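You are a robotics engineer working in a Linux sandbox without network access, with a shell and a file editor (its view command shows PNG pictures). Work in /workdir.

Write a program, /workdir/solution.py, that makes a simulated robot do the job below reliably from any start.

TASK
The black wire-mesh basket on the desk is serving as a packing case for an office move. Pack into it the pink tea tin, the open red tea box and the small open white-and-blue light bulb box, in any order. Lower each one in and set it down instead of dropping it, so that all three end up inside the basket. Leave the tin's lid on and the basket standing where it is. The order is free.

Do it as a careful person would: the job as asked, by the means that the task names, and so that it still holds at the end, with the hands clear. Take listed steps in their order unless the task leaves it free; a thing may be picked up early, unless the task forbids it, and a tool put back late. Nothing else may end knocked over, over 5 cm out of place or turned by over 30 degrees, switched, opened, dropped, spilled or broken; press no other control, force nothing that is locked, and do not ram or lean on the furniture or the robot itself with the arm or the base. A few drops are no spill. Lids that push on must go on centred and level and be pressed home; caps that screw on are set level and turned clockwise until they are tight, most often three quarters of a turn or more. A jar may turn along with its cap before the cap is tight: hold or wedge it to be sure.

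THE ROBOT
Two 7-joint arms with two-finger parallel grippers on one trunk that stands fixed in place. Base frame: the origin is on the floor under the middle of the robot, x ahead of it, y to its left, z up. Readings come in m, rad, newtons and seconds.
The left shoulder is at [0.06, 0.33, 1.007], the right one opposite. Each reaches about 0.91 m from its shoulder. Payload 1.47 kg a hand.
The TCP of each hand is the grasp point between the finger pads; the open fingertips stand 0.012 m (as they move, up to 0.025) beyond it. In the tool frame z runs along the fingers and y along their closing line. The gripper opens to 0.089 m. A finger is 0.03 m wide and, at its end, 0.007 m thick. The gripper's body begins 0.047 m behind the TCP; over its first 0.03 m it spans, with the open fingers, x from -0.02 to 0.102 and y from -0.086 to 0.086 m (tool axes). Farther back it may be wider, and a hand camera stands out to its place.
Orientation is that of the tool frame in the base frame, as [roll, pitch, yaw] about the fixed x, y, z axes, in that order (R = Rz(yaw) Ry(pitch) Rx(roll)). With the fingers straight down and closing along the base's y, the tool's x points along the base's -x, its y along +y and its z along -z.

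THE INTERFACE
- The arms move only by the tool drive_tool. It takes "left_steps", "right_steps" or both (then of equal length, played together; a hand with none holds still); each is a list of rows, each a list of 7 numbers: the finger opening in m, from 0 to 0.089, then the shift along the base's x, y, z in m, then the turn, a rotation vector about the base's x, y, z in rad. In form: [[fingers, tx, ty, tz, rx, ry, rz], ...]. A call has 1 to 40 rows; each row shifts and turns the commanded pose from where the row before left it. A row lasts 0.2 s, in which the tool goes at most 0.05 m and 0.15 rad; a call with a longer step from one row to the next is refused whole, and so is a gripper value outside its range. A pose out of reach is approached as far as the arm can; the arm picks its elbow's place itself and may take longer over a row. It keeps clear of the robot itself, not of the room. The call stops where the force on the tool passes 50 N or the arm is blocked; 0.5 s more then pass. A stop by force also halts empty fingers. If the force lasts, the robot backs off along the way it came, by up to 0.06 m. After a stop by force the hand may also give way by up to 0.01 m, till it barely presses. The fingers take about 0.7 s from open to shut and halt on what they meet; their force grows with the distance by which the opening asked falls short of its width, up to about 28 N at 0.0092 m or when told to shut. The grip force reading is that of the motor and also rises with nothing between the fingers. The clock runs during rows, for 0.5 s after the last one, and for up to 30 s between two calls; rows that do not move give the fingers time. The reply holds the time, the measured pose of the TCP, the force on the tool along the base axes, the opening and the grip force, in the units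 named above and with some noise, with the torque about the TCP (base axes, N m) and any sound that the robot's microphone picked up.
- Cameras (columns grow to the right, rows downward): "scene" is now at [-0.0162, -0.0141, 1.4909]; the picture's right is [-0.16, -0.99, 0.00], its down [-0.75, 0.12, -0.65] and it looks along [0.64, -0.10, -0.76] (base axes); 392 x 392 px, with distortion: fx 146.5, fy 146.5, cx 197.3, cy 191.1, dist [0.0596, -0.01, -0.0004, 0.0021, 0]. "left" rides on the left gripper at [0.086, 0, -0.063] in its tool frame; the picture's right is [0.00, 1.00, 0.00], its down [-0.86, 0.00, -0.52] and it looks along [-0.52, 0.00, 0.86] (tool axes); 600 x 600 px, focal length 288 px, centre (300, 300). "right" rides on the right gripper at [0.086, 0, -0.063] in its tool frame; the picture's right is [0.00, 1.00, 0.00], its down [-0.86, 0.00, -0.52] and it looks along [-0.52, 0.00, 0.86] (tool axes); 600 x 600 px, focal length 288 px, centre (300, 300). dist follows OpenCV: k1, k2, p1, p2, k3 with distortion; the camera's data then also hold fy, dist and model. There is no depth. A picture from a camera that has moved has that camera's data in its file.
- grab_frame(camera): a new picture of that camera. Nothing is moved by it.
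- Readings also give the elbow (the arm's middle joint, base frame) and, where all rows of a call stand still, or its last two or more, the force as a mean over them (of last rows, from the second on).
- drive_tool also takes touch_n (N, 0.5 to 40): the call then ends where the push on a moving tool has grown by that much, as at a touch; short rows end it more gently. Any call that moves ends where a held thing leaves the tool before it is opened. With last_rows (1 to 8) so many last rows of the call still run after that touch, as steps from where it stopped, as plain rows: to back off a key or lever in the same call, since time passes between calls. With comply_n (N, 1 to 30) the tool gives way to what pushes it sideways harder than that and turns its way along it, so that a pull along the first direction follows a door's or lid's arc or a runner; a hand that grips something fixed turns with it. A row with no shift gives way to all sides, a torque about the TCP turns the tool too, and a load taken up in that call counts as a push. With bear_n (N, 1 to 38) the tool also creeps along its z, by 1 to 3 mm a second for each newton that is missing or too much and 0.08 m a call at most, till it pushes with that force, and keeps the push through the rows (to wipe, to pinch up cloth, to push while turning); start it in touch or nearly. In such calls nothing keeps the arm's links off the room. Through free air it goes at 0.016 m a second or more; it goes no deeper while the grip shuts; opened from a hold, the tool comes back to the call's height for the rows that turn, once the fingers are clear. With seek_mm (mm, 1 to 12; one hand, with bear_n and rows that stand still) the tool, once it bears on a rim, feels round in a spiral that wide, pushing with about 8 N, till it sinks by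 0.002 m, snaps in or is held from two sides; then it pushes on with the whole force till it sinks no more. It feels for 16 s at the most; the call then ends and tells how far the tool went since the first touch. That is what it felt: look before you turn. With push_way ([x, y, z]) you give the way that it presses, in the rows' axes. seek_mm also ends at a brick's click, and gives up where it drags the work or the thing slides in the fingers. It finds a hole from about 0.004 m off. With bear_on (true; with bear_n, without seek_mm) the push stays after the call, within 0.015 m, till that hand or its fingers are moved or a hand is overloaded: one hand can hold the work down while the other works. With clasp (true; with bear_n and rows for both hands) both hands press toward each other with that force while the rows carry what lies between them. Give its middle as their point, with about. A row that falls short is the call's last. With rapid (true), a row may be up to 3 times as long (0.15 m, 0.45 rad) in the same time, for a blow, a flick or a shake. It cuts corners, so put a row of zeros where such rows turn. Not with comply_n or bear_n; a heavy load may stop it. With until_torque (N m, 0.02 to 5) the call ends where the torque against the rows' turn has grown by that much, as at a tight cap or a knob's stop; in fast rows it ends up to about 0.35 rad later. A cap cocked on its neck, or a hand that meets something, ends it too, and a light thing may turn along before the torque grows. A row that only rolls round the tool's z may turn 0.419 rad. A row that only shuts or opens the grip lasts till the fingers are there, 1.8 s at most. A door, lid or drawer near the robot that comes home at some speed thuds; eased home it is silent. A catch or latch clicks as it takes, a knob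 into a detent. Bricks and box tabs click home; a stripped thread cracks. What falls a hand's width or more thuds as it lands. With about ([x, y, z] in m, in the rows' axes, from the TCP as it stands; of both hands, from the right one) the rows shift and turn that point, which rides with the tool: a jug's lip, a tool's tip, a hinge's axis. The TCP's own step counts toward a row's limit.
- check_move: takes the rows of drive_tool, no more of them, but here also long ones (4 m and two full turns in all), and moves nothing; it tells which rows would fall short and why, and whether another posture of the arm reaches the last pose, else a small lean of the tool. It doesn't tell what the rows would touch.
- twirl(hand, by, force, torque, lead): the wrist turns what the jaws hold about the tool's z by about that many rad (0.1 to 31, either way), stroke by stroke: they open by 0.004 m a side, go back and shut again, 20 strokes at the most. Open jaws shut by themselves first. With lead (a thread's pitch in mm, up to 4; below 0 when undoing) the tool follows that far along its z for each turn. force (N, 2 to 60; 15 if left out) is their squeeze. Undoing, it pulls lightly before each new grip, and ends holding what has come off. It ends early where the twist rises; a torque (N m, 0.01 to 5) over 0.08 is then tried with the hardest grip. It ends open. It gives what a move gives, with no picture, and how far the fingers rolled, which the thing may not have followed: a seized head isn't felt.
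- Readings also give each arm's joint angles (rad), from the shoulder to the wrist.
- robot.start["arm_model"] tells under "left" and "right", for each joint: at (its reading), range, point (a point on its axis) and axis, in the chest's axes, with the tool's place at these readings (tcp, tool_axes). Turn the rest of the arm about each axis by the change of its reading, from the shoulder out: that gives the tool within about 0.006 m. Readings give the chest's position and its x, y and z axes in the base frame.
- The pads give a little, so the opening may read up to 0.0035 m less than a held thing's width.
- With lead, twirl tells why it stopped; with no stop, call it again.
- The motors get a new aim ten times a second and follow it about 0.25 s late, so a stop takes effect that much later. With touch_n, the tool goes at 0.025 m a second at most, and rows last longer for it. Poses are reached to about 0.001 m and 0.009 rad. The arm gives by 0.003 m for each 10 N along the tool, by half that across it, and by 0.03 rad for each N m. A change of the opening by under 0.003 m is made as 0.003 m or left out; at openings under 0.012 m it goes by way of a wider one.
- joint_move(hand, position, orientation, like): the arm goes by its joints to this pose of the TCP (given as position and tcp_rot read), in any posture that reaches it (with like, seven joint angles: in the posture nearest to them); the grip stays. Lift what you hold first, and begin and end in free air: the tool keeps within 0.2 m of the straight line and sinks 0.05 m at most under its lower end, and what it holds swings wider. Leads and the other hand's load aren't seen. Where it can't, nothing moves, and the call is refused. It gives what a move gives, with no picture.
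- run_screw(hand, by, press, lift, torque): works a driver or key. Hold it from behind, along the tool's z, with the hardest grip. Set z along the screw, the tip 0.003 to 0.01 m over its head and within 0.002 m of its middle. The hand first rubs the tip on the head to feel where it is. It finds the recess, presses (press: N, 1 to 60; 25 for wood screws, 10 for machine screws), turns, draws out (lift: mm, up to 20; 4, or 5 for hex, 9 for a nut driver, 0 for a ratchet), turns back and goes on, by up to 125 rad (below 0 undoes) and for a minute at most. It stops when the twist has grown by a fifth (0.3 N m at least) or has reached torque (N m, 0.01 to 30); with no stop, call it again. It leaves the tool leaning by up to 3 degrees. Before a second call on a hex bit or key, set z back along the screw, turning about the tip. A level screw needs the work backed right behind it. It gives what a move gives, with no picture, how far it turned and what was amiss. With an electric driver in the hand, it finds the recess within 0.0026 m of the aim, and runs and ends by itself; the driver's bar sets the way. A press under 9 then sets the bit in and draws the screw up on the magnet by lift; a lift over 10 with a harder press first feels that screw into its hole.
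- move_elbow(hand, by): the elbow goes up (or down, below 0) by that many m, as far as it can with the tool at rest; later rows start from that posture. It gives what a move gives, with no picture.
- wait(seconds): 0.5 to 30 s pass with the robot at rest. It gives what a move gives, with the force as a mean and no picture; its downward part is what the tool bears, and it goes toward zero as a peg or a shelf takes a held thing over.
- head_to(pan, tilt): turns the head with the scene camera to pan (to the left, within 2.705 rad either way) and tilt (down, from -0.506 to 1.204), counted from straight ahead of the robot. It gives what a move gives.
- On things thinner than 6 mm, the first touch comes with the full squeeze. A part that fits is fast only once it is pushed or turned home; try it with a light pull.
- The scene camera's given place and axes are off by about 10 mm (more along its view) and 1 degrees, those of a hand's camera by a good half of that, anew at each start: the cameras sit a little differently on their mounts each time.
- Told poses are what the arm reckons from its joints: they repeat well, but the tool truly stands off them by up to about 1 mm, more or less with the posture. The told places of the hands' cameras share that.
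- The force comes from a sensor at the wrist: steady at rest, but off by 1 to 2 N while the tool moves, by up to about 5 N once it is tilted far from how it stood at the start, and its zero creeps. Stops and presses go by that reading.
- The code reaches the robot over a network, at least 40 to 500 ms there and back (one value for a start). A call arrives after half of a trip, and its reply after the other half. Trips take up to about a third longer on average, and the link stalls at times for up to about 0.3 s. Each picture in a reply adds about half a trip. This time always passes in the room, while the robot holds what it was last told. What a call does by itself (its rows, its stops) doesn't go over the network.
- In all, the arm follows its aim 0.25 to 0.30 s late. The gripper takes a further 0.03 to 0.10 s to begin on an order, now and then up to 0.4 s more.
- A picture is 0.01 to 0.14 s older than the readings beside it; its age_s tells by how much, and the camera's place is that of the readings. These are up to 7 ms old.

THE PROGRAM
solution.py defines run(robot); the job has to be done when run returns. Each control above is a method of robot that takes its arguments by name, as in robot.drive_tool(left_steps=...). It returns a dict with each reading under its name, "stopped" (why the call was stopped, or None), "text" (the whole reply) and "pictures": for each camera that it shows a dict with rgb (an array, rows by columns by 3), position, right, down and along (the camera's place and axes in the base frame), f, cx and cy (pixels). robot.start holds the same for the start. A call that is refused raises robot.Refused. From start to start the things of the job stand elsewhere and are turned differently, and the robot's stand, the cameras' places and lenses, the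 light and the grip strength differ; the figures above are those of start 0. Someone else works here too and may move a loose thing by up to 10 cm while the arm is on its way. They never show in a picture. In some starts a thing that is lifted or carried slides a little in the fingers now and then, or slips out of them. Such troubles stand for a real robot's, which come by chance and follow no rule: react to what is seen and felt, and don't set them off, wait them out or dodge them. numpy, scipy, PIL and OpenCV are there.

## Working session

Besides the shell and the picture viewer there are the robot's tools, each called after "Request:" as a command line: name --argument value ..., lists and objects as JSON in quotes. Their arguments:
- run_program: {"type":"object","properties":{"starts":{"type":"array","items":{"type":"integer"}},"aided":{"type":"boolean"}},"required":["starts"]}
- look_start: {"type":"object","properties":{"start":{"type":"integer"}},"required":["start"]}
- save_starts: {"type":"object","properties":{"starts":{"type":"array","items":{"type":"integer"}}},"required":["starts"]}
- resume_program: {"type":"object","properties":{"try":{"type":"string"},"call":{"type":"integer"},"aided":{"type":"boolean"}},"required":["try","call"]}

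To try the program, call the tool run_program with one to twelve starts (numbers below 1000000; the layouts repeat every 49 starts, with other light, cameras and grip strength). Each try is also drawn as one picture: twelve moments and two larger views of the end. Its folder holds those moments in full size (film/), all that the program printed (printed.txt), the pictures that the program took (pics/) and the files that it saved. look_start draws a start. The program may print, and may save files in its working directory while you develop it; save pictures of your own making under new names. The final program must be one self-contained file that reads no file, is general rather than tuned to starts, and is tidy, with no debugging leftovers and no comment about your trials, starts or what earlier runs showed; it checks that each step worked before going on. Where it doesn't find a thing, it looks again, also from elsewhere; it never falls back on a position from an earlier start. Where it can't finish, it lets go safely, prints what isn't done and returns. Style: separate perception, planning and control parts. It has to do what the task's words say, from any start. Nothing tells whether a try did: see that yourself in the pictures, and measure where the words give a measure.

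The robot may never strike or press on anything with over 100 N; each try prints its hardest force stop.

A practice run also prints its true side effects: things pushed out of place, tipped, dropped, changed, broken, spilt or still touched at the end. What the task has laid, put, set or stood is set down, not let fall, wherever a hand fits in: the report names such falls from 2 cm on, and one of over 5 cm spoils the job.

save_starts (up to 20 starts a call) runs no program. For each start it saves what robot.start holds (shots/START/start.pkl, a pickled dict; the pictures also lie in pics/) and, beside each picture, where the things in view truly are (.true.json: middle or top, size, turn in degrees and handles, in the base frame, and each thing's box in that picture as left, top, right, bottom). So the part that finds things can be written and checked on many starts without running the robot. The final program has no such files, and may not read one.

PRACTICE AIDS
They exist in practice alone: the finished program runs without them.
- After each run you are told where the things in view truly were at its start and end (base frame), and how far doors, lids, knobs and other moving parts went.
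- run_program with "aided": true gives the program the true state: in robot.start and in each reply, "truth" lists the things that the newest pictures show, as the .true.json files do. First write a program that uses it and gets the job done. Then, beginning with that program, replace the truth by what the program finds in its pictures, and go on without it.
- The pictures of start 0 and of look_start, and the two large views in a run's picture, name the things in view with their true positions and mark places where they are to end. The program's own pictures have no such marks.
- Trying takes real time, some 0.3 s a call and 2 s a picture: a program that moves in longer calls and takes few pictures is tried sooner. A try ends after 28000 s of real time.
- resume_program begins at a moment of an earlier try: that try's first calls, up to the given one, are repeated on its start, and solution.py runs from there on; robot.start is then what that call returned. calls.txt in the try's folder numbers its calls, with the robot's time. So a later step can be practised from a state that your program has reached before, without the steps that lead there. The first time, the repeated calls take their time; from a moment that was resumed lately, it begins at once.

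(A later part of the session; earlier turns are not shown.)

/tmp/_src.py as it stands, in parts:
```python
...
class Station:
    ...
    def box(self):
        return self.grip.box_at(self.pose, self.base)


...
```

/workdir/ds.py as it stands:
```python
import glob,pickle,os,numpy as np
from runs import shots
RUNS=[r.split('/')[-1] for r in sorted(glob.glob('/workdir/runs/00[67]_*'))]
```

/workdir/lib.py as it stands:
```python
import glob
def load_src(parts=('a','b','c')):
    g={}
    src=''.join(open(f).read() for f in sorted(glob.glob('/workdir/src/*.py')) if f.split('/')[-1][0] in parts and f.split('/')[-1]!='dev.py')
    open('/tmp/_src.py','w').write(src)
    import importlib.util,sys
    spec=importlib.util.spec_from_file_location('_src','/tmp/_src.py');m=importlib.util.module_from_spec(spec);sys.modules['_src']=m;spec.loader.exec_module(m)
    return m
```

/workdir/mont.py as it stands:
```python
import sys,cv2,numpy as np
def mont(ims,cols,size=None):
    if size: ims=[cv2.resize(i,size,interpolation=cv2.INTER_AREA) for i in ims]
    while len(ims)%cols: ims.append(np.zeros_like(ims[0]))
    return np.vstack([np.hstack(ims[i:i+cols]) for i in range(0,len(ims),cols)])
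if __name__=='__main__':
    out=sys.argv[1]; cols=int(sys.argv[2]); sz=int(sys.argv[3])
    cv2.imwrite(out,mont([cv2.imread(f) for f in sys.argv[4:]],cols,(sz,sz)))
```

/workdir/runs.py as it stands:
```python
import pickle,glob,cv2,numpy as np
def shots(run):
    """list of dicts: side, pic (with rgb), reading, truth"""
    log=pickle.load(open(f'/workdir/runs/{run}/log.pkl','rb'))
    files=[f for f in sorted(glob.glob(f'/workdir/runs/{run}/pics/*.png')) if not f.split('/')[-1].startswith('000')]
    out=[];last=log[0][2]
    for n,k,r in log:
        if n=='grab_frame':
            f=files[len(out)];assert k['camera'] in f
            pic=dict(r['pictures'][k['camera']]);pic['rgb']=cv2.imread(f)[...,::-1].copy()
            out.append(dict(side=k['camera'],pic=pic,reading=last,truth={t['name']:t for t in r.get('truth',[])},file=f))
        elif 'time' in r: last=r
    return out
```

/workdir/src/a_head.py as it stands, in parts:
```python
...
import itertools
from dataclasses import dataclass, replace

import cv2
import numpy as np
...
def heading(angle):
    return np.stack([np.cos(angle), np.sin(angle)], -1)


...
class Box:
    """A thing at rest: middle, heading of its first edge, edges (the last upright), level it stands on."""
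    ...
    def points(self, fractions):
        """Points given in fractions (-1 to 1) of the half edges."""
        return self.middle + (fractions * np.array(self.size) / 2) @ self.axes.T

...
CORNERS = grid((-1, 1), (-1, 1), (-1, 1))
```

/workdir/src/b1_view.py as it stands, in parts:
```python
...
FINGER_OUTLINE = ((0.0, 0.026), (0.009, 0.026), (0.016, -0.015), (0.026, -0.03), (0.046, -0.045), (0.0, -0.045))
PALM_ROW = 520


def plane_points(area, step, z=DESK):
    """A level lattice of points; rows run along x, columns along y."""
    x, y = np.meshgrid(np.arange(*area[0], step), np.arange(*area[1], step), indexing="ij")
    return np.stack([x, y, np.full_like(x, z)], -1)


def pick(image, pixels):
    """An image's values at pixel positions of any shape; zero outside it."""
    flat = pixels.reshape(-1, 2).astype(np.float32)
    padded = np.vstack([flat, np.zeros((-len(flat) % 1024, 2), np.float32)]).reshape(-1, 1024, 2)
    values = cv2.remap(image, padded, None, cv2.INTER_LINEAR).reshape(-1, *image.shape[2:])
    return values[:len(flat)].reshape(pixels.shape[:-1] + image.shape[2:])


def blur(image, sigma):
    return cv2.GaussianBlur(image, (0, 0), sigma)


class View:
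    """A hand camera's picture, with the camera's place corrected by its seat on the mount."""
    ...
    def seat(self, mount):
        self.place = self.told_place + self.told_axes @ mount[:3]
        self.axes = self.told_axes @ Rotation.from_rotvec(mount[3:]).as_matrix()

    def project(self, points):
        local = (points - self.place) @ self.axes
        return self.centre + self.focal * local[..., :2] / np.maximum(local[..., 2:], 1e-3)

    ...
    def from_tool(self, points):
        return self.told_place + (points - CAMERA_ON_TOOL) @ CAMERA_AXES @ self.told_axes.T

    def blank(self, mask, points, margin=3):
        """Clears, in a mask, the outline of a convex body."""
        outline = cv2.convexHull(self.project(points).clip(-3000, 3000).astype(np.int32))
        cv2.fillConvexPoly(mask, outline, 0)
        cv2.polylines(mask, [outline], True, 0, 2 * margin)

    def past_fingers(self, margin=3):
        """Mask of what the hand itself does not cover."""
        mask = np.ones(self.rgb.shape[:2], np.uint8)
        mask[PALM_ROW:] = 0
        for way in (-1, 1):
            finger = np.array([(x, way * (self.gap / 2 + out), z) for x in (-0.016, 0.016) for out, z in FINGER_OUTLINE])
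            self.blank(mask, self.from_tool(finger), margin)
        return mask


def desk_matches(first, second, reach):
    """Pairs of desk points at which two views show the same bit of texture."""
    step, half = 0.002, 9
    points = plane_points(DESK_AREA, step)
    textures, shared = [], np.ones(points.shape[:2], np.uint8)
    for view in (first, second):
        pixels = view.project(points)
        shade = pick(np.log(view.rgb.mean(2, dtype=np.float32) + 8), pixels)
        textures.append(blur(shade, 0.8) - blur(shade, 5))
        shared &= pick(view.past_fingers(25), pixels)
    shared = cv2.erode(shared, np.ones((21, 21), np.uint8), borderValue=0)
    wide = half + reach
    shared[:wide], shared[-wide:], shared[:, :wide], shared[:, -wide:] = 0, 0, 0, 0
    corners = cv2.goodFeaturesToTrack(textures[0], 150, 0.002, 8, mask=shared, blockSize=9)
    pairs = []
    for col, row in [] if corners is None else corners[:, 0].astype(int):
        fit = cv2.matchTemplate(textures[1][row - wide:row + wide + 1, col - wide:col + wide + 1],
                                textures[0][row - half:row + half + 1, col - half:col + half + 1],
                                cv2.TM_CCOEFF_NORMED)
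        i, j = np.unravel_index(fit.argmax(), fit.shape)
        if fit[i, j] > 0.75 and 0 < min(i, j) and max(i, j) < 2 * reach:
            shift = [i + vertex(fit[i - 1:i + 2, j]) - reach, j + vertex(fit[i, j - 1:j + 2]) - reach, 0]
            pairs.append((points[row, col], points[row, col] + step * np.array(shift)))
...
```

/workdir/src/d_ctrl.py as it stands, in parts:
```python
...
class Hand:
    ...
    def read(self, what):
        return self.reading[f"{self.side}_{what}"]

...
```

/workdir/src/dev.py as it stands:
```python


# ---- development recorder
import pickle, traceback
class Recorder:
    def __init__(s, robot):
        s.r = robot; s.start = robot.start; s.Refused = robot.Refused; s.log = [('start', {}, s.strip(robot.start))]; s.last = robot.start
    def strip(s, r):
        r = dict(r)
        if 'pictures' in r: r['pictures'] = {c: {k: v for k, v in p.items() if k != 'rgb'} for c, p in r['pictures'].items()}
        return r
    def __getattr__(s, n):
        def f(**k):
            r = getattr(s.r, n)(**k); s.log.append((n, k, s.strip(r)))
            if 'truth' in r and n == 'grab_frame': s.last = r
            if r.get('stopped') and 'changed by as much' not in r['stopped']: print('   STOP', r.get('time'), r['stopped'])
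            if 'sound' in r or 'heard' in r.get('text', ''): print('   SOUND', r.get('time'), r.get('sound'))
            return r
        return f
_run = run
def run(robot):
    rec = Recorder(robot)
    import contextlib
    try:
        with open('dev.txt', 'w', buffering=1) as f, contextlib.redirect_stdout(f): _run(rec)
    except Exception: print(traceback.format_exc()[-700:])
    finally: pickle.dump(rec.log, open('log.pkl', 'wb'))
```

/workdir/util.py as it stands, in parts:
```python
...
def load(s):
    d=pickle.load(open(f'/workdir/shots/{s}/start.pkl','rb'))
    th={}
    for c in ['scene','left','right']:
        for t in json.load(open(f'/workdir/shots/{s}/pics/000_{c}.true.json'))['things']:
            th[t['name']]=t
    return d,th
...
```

```bash
cd /workdir; sed -i 's/CAMERA_AXES = .*/CAMERA_AXES = np.array([[0.0, -0.855, -0.518], [1.0, 0.0, 0.0], [0.0, -0.518, 0.855]])/' src/a_head.py
cat >> ds.py <<'E'
from lib import load_src
import cv2
from mont import mont
M=load_src()
MOUNTS=pickle.load(open('/workdir/mounts.pkl','rb'))
def labelled(run):
    """shots with view, stage label and target"""
    S=shots(run)
    for i,s in enumerate(S):
        side=s['side'];gap=s['reading'][side+'_finger_gap']
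        v=M.View(s['pic'],gap);v.seat(MOUNTS[run,side]);s['view']=v;s['tcp']=np.array(s['reading'][side+'_position']);s['gap']=gap
        s['stage']='survey' if i<8 else 'other';s['target']=None
        if i>=8:
            near=[(np.linalg.norm(np.array(t['centre'][:2])-s['tcp'][:2])+abs(s['tcp'][2]-t['centre'][2])*0.05,n) for n,t in s['truth'].items() if n in M.SIZE]
            d,n=min(near) if near else (9,None)
            if d<0.13:
                t=s['truth'][n];h=s['tcp'][2]-t['foot_top_z'][1];s['target']=n
                hold=s['reading'][side+'_gripper_force']>10
                bk=s['truth'].get('waste paper basket');inb=bk is not None and np.linalg.norm(np.array(t['centre'][:2])-bk['centre'][:2])<0.1
                s['stage']='held' if hold else 'packed' if inb else 'hover' if 0.09<h<0.125 else 'pre' if 0.02<h<0.05 else 'grasp' if h<0 else 'high'
    return S
def tbox(t,size=None):
    return M.Box(t['centre'][0],t['centre'][1],np.radians(t['yaw']),tuple(size or t['size']),t['foot_top_z'][0])
EDG=[(i,j) for i in range(8) for j in range(i) if (M.CORNERS[i]!=M.CORNERS[j]).sum()==1]
def draw(im,v,box,col=(0,255,0),k=1,off=(0,0)):
    p=(v.project(box.points(M.CORNERS))-off+0.5)*k-0.5
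    for i,j in EDG: cv2.line(im,tuple((p[i]*16).astype(int).clip(-1e6,1e6).tolist()),tuple((p[j]*16).astype(int).clip(-1e6,1e6).tolist()),col,1,cv2.LINE_AA,4)
def crop(v,box,img=None,size=300,boxes=(),pad=1.25):
    p=v.project(box.points(M.CORNERS));c=(p.max(0)+p.min(0))/2;h=min((p.max(0)-p.min(0)).max()/2*pad+6,400);k=size/(2*h);off=c-h
    A=np.array([[k,0,(0.5-off[0])*k-0.5],[0,k,(0.5-off[1])*k-0.5]])
    im=cv2.warpAffine(v.rgb if img is None else img,A,(size,size),flags=cv2.INTER_CUBIC).copy()
    for b,col in boxes: draw(im,v,b,col,k,off)
    return im
def gam(im,g=0.6): return (255*(im/255.)**g).astype(np.uint8)
E
python3 - <<'E'
from ds import *
ims=[]
for r in RUNS[2:17:2][:6]:
    S=labelled(r)
    for n in (M.TIN,M.BULB,M.TEA):
        for st in ('hover','pre'):
            c=[s for s in S if s['stage']==st and s['target']==n]
            if not c: ims.append(np.zeros((320,320,3),np.uint8));continue
            s=c[-1];b=tbox(s['truth'][n]);ims.append(crop(s['view'],b,gam(s['view'].rgb),320,[(b,(0,255,0))])[...,::-1])
    print([s['truth'][n]['size'] for n in M.SIZE if n in s['truth']])
cv2.imwrite('viz/a.png',mont(ims,6))
E
```

```text
Traceback (most recent call last):
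  File "<stdin>", line 9, in <module>
  File "/workdir/ds.py", line 35, in crop
    for b,col in boxes: draw(im,v,b,col,k,off)
                        ~~~~^^^^^^^^^^^^^^^^^^
  File "/workdir/ds.py", line 30, in draw
    for i,j in EDG: cv2.line(im,tuple((p[i]*16).astype(int).clip(-1e6,1e6).tolist()),tuple((p[j]*16).astype(int).clip(-1e6,1e6).tolist()),col,1,cv2.LINE_AA,4)
                    ~~~~~~~~^^^^^^^^^^^^^^^^^^^^^^^^^^^^^^^^^^^^^^^^^^^^^^^^^^^^^^^^^^^^^^^^^^^^^^^^^^^^^^^^^^^^^^^^^^^^^^^^^^^^^^^^^^^^^^^^^^^^^^^^^^^^^^^^^^
cv2.error: OpenCV(4.12.0) :-1: error: (-5:Bad argument) in function 'line'
> Overload resolution failed:
>  - Can't parse 'pt1'. Sequence item with index 0 has a wrong type
>  - Can't parse 'pt1'. Sequence item with index 0 has a wrong type
```

View /workdir/viz/a.png

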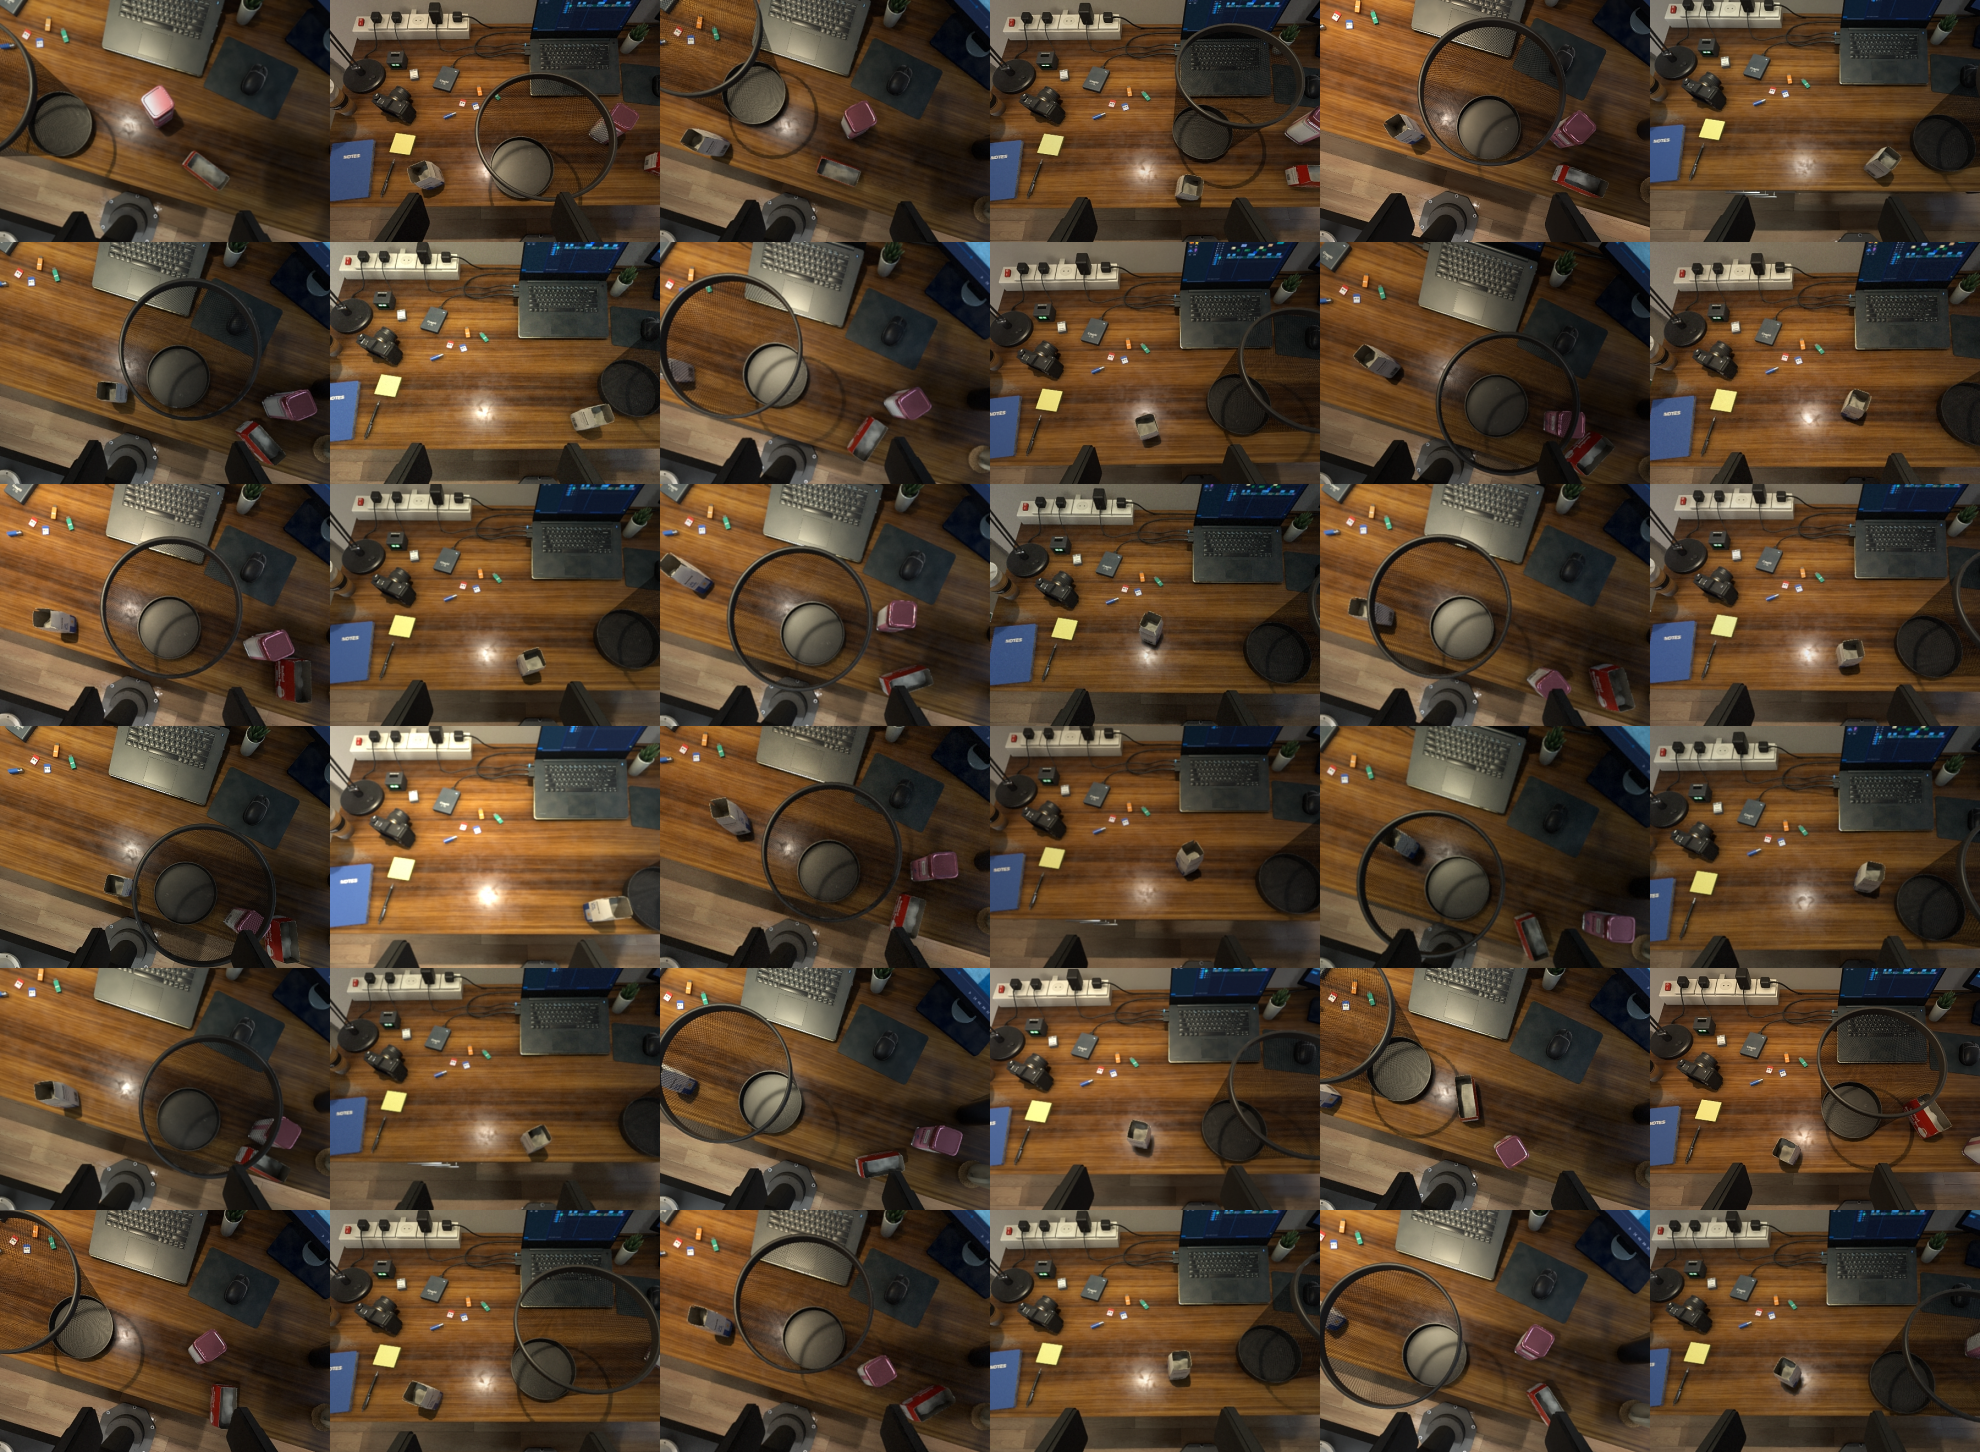

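```bash
cd /workdir; sed -i 's/(p\[i\]\*16).astype(int).clip(-1e6,1e6)/(p[i]*16).clip(-1e6,1e6).astype(int)/;s/(p\[j\]\*16).astype(int).clip(-1e6,1e6)/(p[j]*16).clip(-1e6,1e6).astype(int)/' ds.py
python3 - <<'E'
from ds import *
ims=[]
for r in RUNS[2:17:2][:5]:
    S=labelled(r)
    for n in (M.TIN,M.BULB,M.TEA):
        for st in ('hover','pre'):
            c=[s for s in S if s['stage']==st and s['target']==n]
            if not c: ims.append(np.zeros((320,320,3),np.uint8));continue
            s=c[-1];b=tbox(s['truth'][n]);ims.append(crop(s['view'],b,gam(s['view'].rgb),320,[(b,(0,255,0))])[...,::-1])
    print([s['truth'][n]['size'] for n in M.SIZE if n in s['truth']])
cv2.imwrite('viz/b.png',mont(ims,6))
E
```

```text
[[0.074, 0.074, 0.113], [0.062, 0.062, 0.118], [0.14, 0.066, 0.078]]
[[0.074, 0.074, 0.113], [0.062, 0.062, 0.118], [0.14, 0.066, 0.078]]
[[0.074, 0.074, 0.113], [0.062, 0.062, 0.118], [0.14, 0.066, 0.078]]
[[0.074, 0.074, 0.113], [0.062, 0.062, 0.118], [0.14, 0.066, 0.078]]
[[0.074, 0.074, 0.113], [0.062, 0.062, 0.118], [0.14, 0.066, 0.078]]
```

View /workdir/viz/b.png

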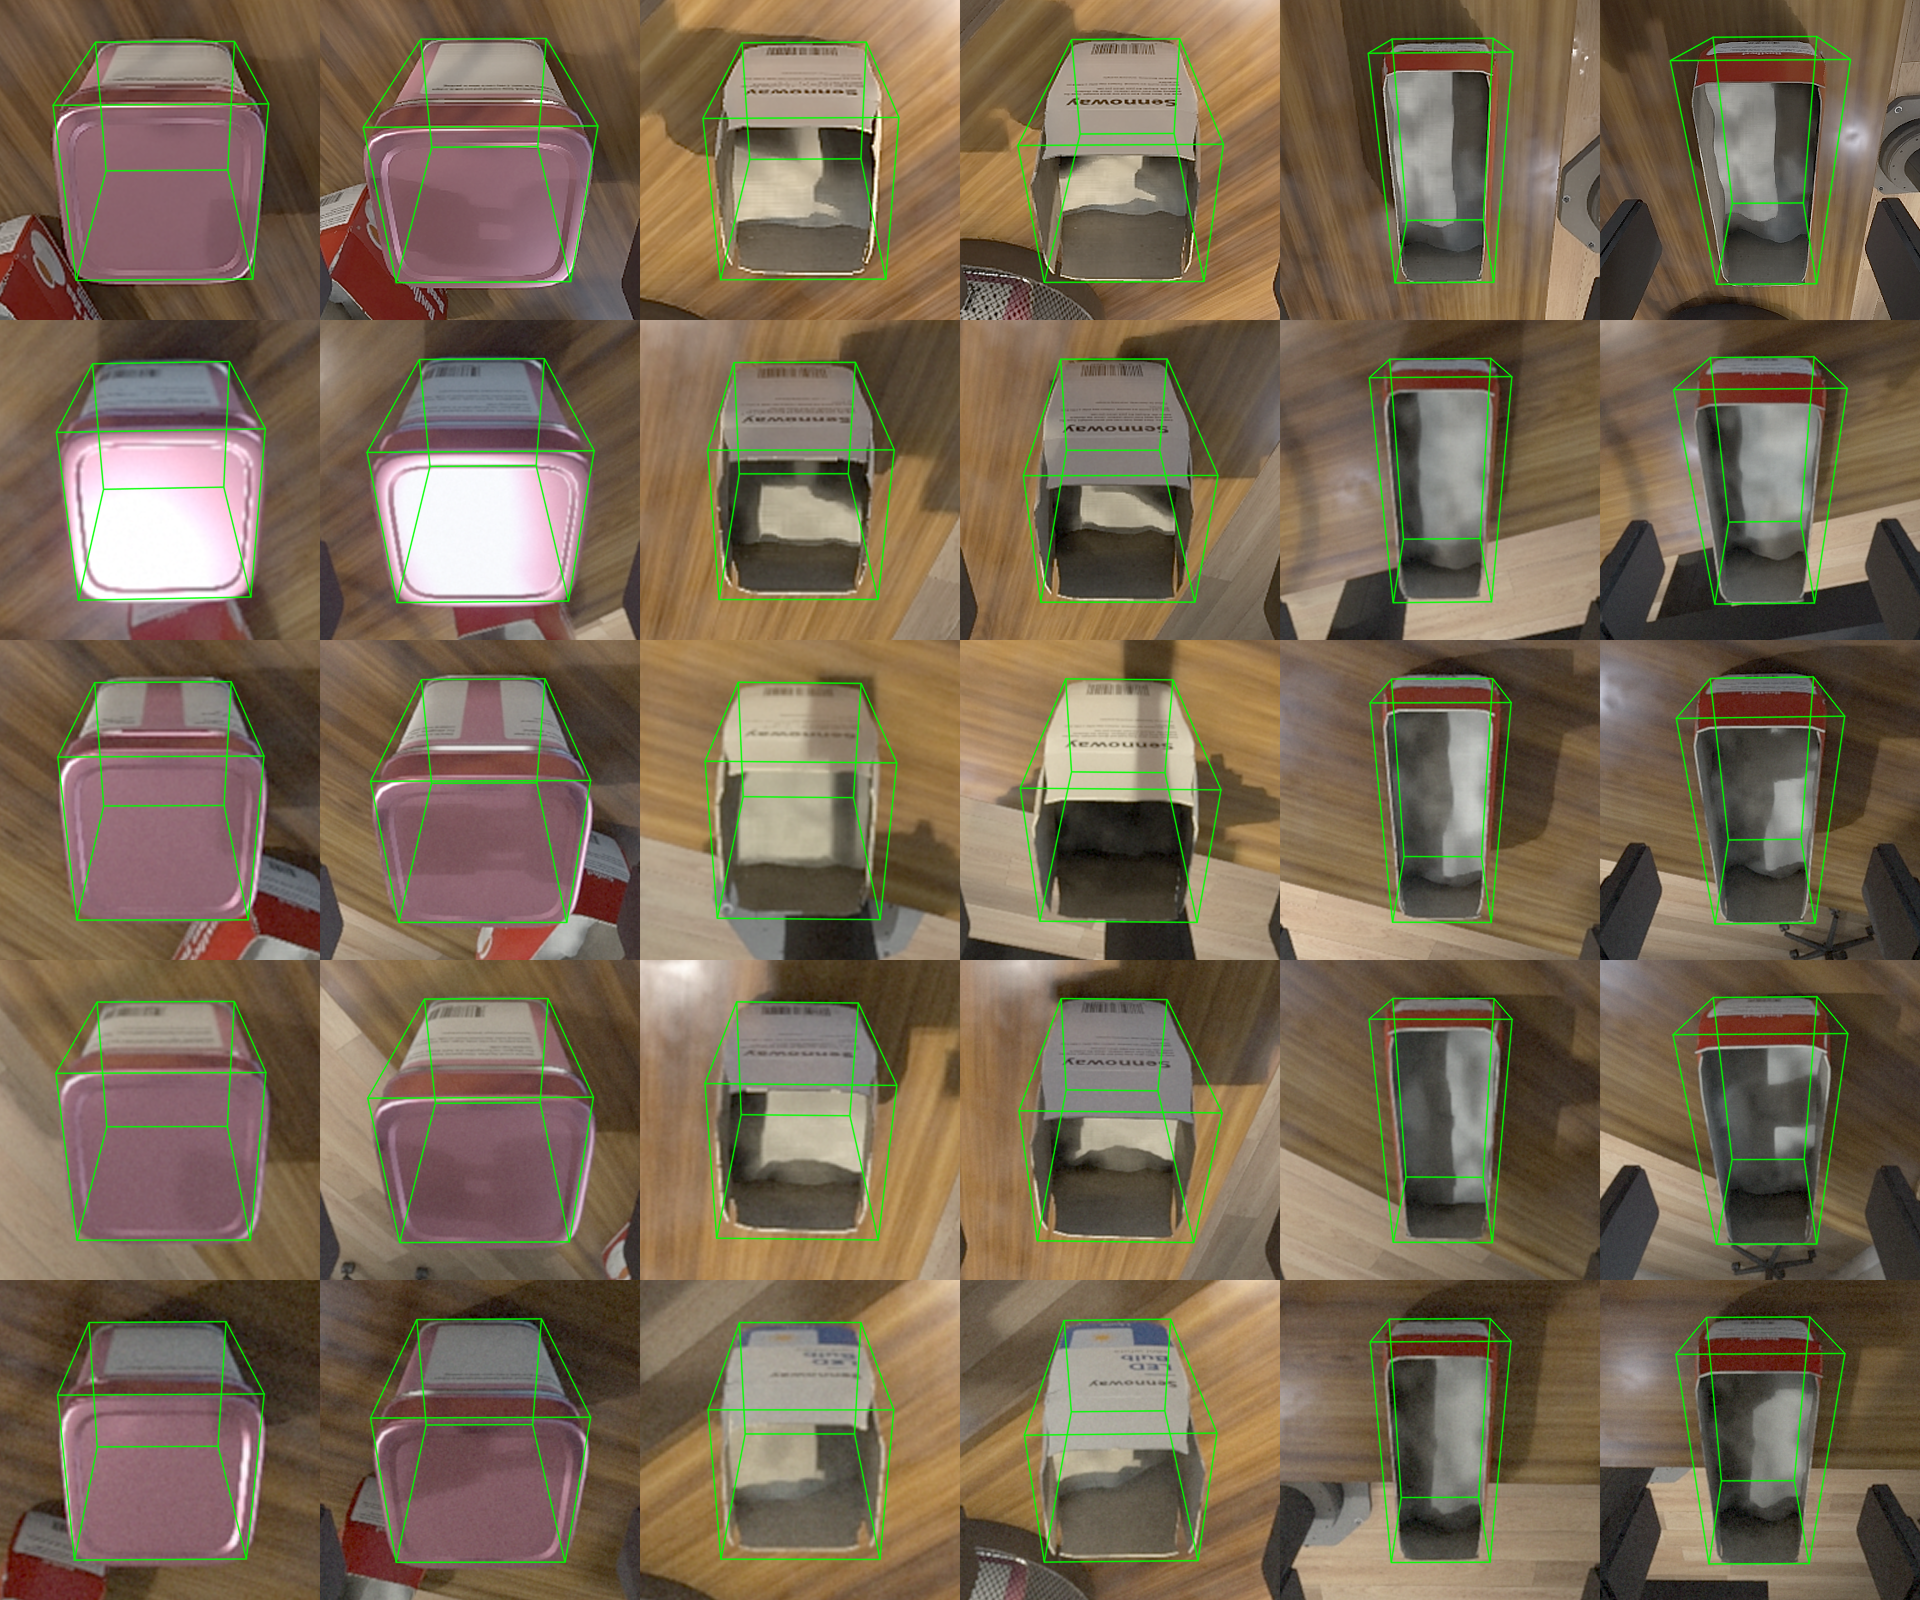

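```bash
cd /workdir; python3 - <<'E'
from ds import *
import matplotlib;matplotlib.use('Agg');import matplotlib.pyplot as plt
E
python3 - <<'E'
from ds import *
def chroma(v):
    L=np.log(cv2.GaussianBlur(v.rgb.astype(np.float32),(0,0),1.0)+6);return np.dstack([L[...,0]-L[...,1],L[...,1]-L[...,2],L.mean(2)])
P=M.plane_points(((0.45,0.72),(-0.55,0.55)),0.01).reshape(-1,3)
H={k:np.zeros((200,200)) for k in ['wood',M.TIN,M.BULB,M.TEA,'floor','disc']}
def add(k,c): H[k]+=np.histogram2d(c[:,1],c[:,0],200,((-1.5,1.0),(-1.0,1.5)))[0]
for r in RUNS:
    S=labelled(r);W={}
    for side in M.SIDES:
        c=np.vstack([M.pick(chroma(s['view']),s['view'].project(P))[M.pick(s['view'].past_fingers(),s['view'].project(P))>0] for s in S[:8] if s['side']==side])
        c=c[c[:,1]>np.percentile(c[:,1],30)];W[side]=np.median(c,0)
    print(r,np.round(W['left'],2),np.round(W['right'],2))
    for s in S:
        if s['stage'] in('held','packed'):continue
        v=s['view'];c=chroma(v)-W[s['side']];free=v.past_fingers()
        rest=free.copy()
        for n in M.SIZE:
            if n in s['truth']:
                b=tbox(s['truth'][n]);m=np.ones_like(free);v.blank(m,b.points(M.CORNERS*0.85),1);add(n,c[(m==0)&(free>0)][::(1 if s['stage']=='survey' else 10)]);v.blank(rest,b.points(M.CORNERS*1.1))
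        if 'waste paper basket' in s['truth']:
            bk=np.array(s['truth']['waste paper basket']['centre'][:2]);a=np.linspace(0,6.28,30)
            v.blank(rest,np.vstack([np.c_[bk+rr*M.heading(a),np.full(30,z)] for rr,z in((0.11,0.75),(0.135,1.04))]))
            D=np.c_[bk+np.random.uniform(-.06,.06,(300,2)),np.full(300,.755)];uv=v.project(D);add('disc',M.pick(c,uv)[M.pick(free,uv)>0])
        uv=v.project(P);add('wood',M.pick(c,uv)[M.pick(rest,uv)>0])
        F=M.plane_points(((0.25,0.35),(-0.55,0.55)),0.01).reshape(-1,3);uv=v.project(F);add('floor',M.pick(c,uv)[M.pick(rest,uv)>0])
ims=[]
for k,h in H.items():
    im=cv2.applyColorMap((255*(h/h.max())**0.35).astype(np.uint8)[::-1],cv2.COLORMAP_INFERNO);im=cv2.resize(im,(500,500),interpolation=cv2.INTER_NEAREST)
    for g in np.arange(-1.5,1.6,0.5):
        x=int((g+1)*200);y=int((1-g)*200);cv2.line(im,(x,0),(x,500),(90,90,90) if g else (0,200,0));cv2.line(im,(0,y),(500,y),(90,90,90) if g else (0,200,0))
    cv2.putText(im,k,(10,20),0,0.7,(255,255,255));ims.append(im)
cv2.imwrite('viz/a.png',mont(ims,3))
E
```

```text
006_start1 [0.42 0.56 3.92] [0.34 0.52 3.98]
006_start10 [0.4  0.58 4.17] [0.35 0.51 3.93]
006_start2 [0.35 0.54 4.17] [0.37 0.51 4.17]
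006_start26 [0.37 0.6  4.34] [0.33 0.51 3.99]
006_start3 [0.4  0.58 4.12] [0.34 0.49 4.03]
006_start4 [0.41 0.62 4.35] [0.37 0.53 3.81]
007_start11 [0.37 0.58 4.27] [0.37 0.53 4.18]
007_start12 [0.37 0.58 4.14] [0.33 0.48 4.06]
007_start13 [0.39 0.55 4.27] [0.36 0.51 3.95]
007_start14 [0.39 0.59 4.58] [0.33 0.48 3.93]
007_start15 [0.4  0.59 4.2 ] [0.36 0.53 3.9 ]
007_start35 [0.38 0.58 4.18] [0.34 0.55 3.71]
007_start39 [0.37 0.58 4.24] [0.3  0.44 4.08]
007_start5 [0.39 0.54 4.21] [0.32 0.48 3.95]
007_start6 [0.43 0.59 4.07] [0.34 0.5  3.96]
007_start7 [0.38 0.57 4.13] [0.36 0.52 3.94]
007_start8 [0.38 0.6  4.3 ] [0.38 0.56 3.88]
007_start9 [0.37 0.54 4.12] [0.33 0.47 3.97]Traceback (most recent call last):
  File "<stdin>", line 2, in <module>
ModuleNotFoundError: No module named 'matplotlib'
```

View /workdir/viz/a.png

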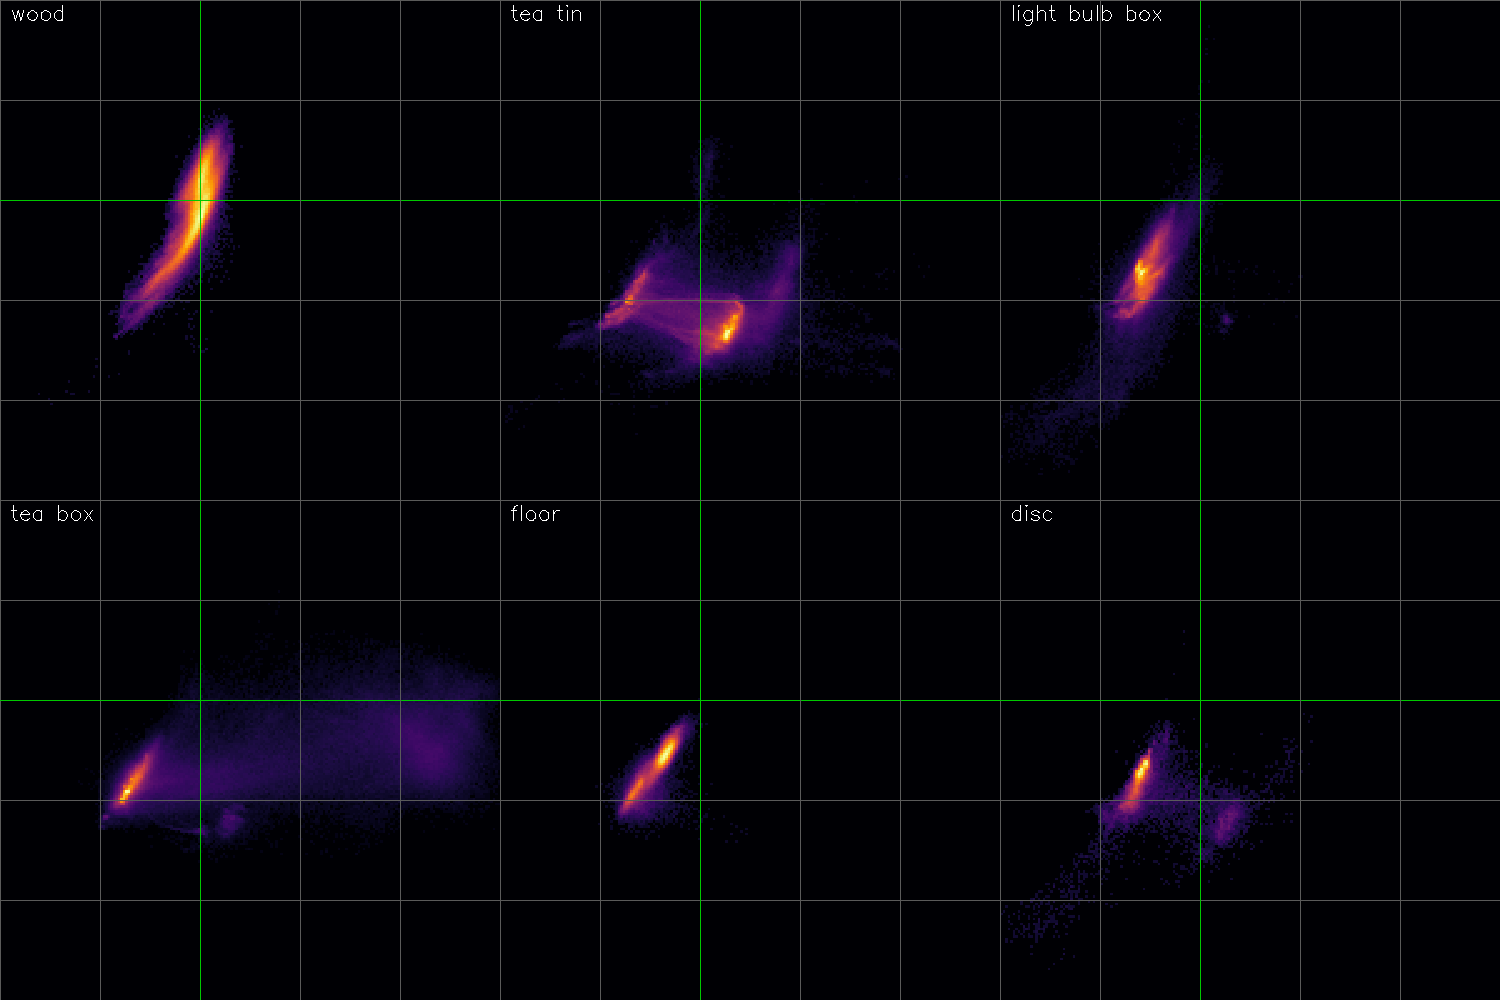

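```bash
cd /workdir; python3 - <<'E'
s=open('src/a_head.py').read()
s=s.replace("from dataclasses import dataclass, replace\n","from dataclasses import dataclass, replace\nfrom functools import cached_property\n")
open('src/a_head.py','w').write(s)
s=open('src/b1_view.py').read()
s=s.replace('''            self.blank(mask, self.from_tool(finger), margin)
        return mask
''','''            self.blank(mask, self.from_tool(finger), margin)
        return mask

    @cached_property
    def tones(self):
        """Log brightness, red over green, and green over blue."""
        red, green, blue = cv2.split(np.log(blur(self.rgb.astype(np.float32), 0.8) + 6))
        return (red + green + blue) / 3, red - green, green - blue

    @cached_property
    def colours(self):
        """How far (0 to 1) each pixel is anything but desk wood, the tin's pink, and the tea box's red."""
        _, warm, yellow = self.tones
        rosy = ramp(warm - 0.7 * yellow, 0.15, 0.30)
        wood = ramp(warm - 0.25 * yellow, 0.10, 0.18) * ramp(yellow, 0.05, 0.15) * (1 - rosy)
        red = ramp(warm, 0.75, 0.95)
        return cv2.merge([1 - wood, rosy * (1 - red) * (1 - ramp(yellow, 0.0, 0.12)), red])

    @cached_property
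    def edges(self):
        """Strength (0 to 1) times the cosine and the sine of twice the direction across each edge."""
        across, down = (np.dstack([weight * cv2.Sobel(tone, -1, *way, scale=1 / 8)
                                   for weight, tone in zip((1.0, 2.0, 1.5), self.tones)]) for way in ((1, 0), (0, 1)))
        xx, yy, xy = (across * across).sum(2), (down * down).sum(2), (across * down).sum(2)
        return cv2.merge([xx - yy, 2 * xy]) / (xx + yy + FAINT_EDGE ** 2)[..., None]
''')
s=s.replace('''def blur(image''','''def ramp(values, low, high):
    return np.clip((values - low) / (high - low), 0, 1)


def blur(image''')
s=s.replace("PALM_ROW = 520\n","PALM_ROW = 520\nFAINT_EDGE = 0.06\n")
open('src/b1_view.py','w').write(s)
E
python3 - <<'E'
from ds import *
ims=[]
for r,idx in (('007_start14',(1,6,18)),('007_start35',(1,6,25))):
    S=labelled(r)
    for i in idx:
        v=S[i]['view'];m=v.past_fingers()[...,None]
        e=v.edges;ang=(np.arctan2(e[...,1],e[...,0])/2/np.pi%1*180).astype(np.uint8);mag=(np.linalg.norm(e,axis=2)*255).astype(np.uint8)
        ims+=[(gam(v.rgb)*(0.6+0.4*m)).astype(np.uint8)[...,::-1],(v.colours[...,[0,1,2]]*255*m).astype(np.uint8),cv2.cvtColor(cv2.merge([ang,np.full_like(ang,255),mag]),cv2.COLOR_HSV2BGR)]
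cv2.imwrite('viz/a.png',mont(ims,6,(333,333)))
E
```

```text
(no output)
```

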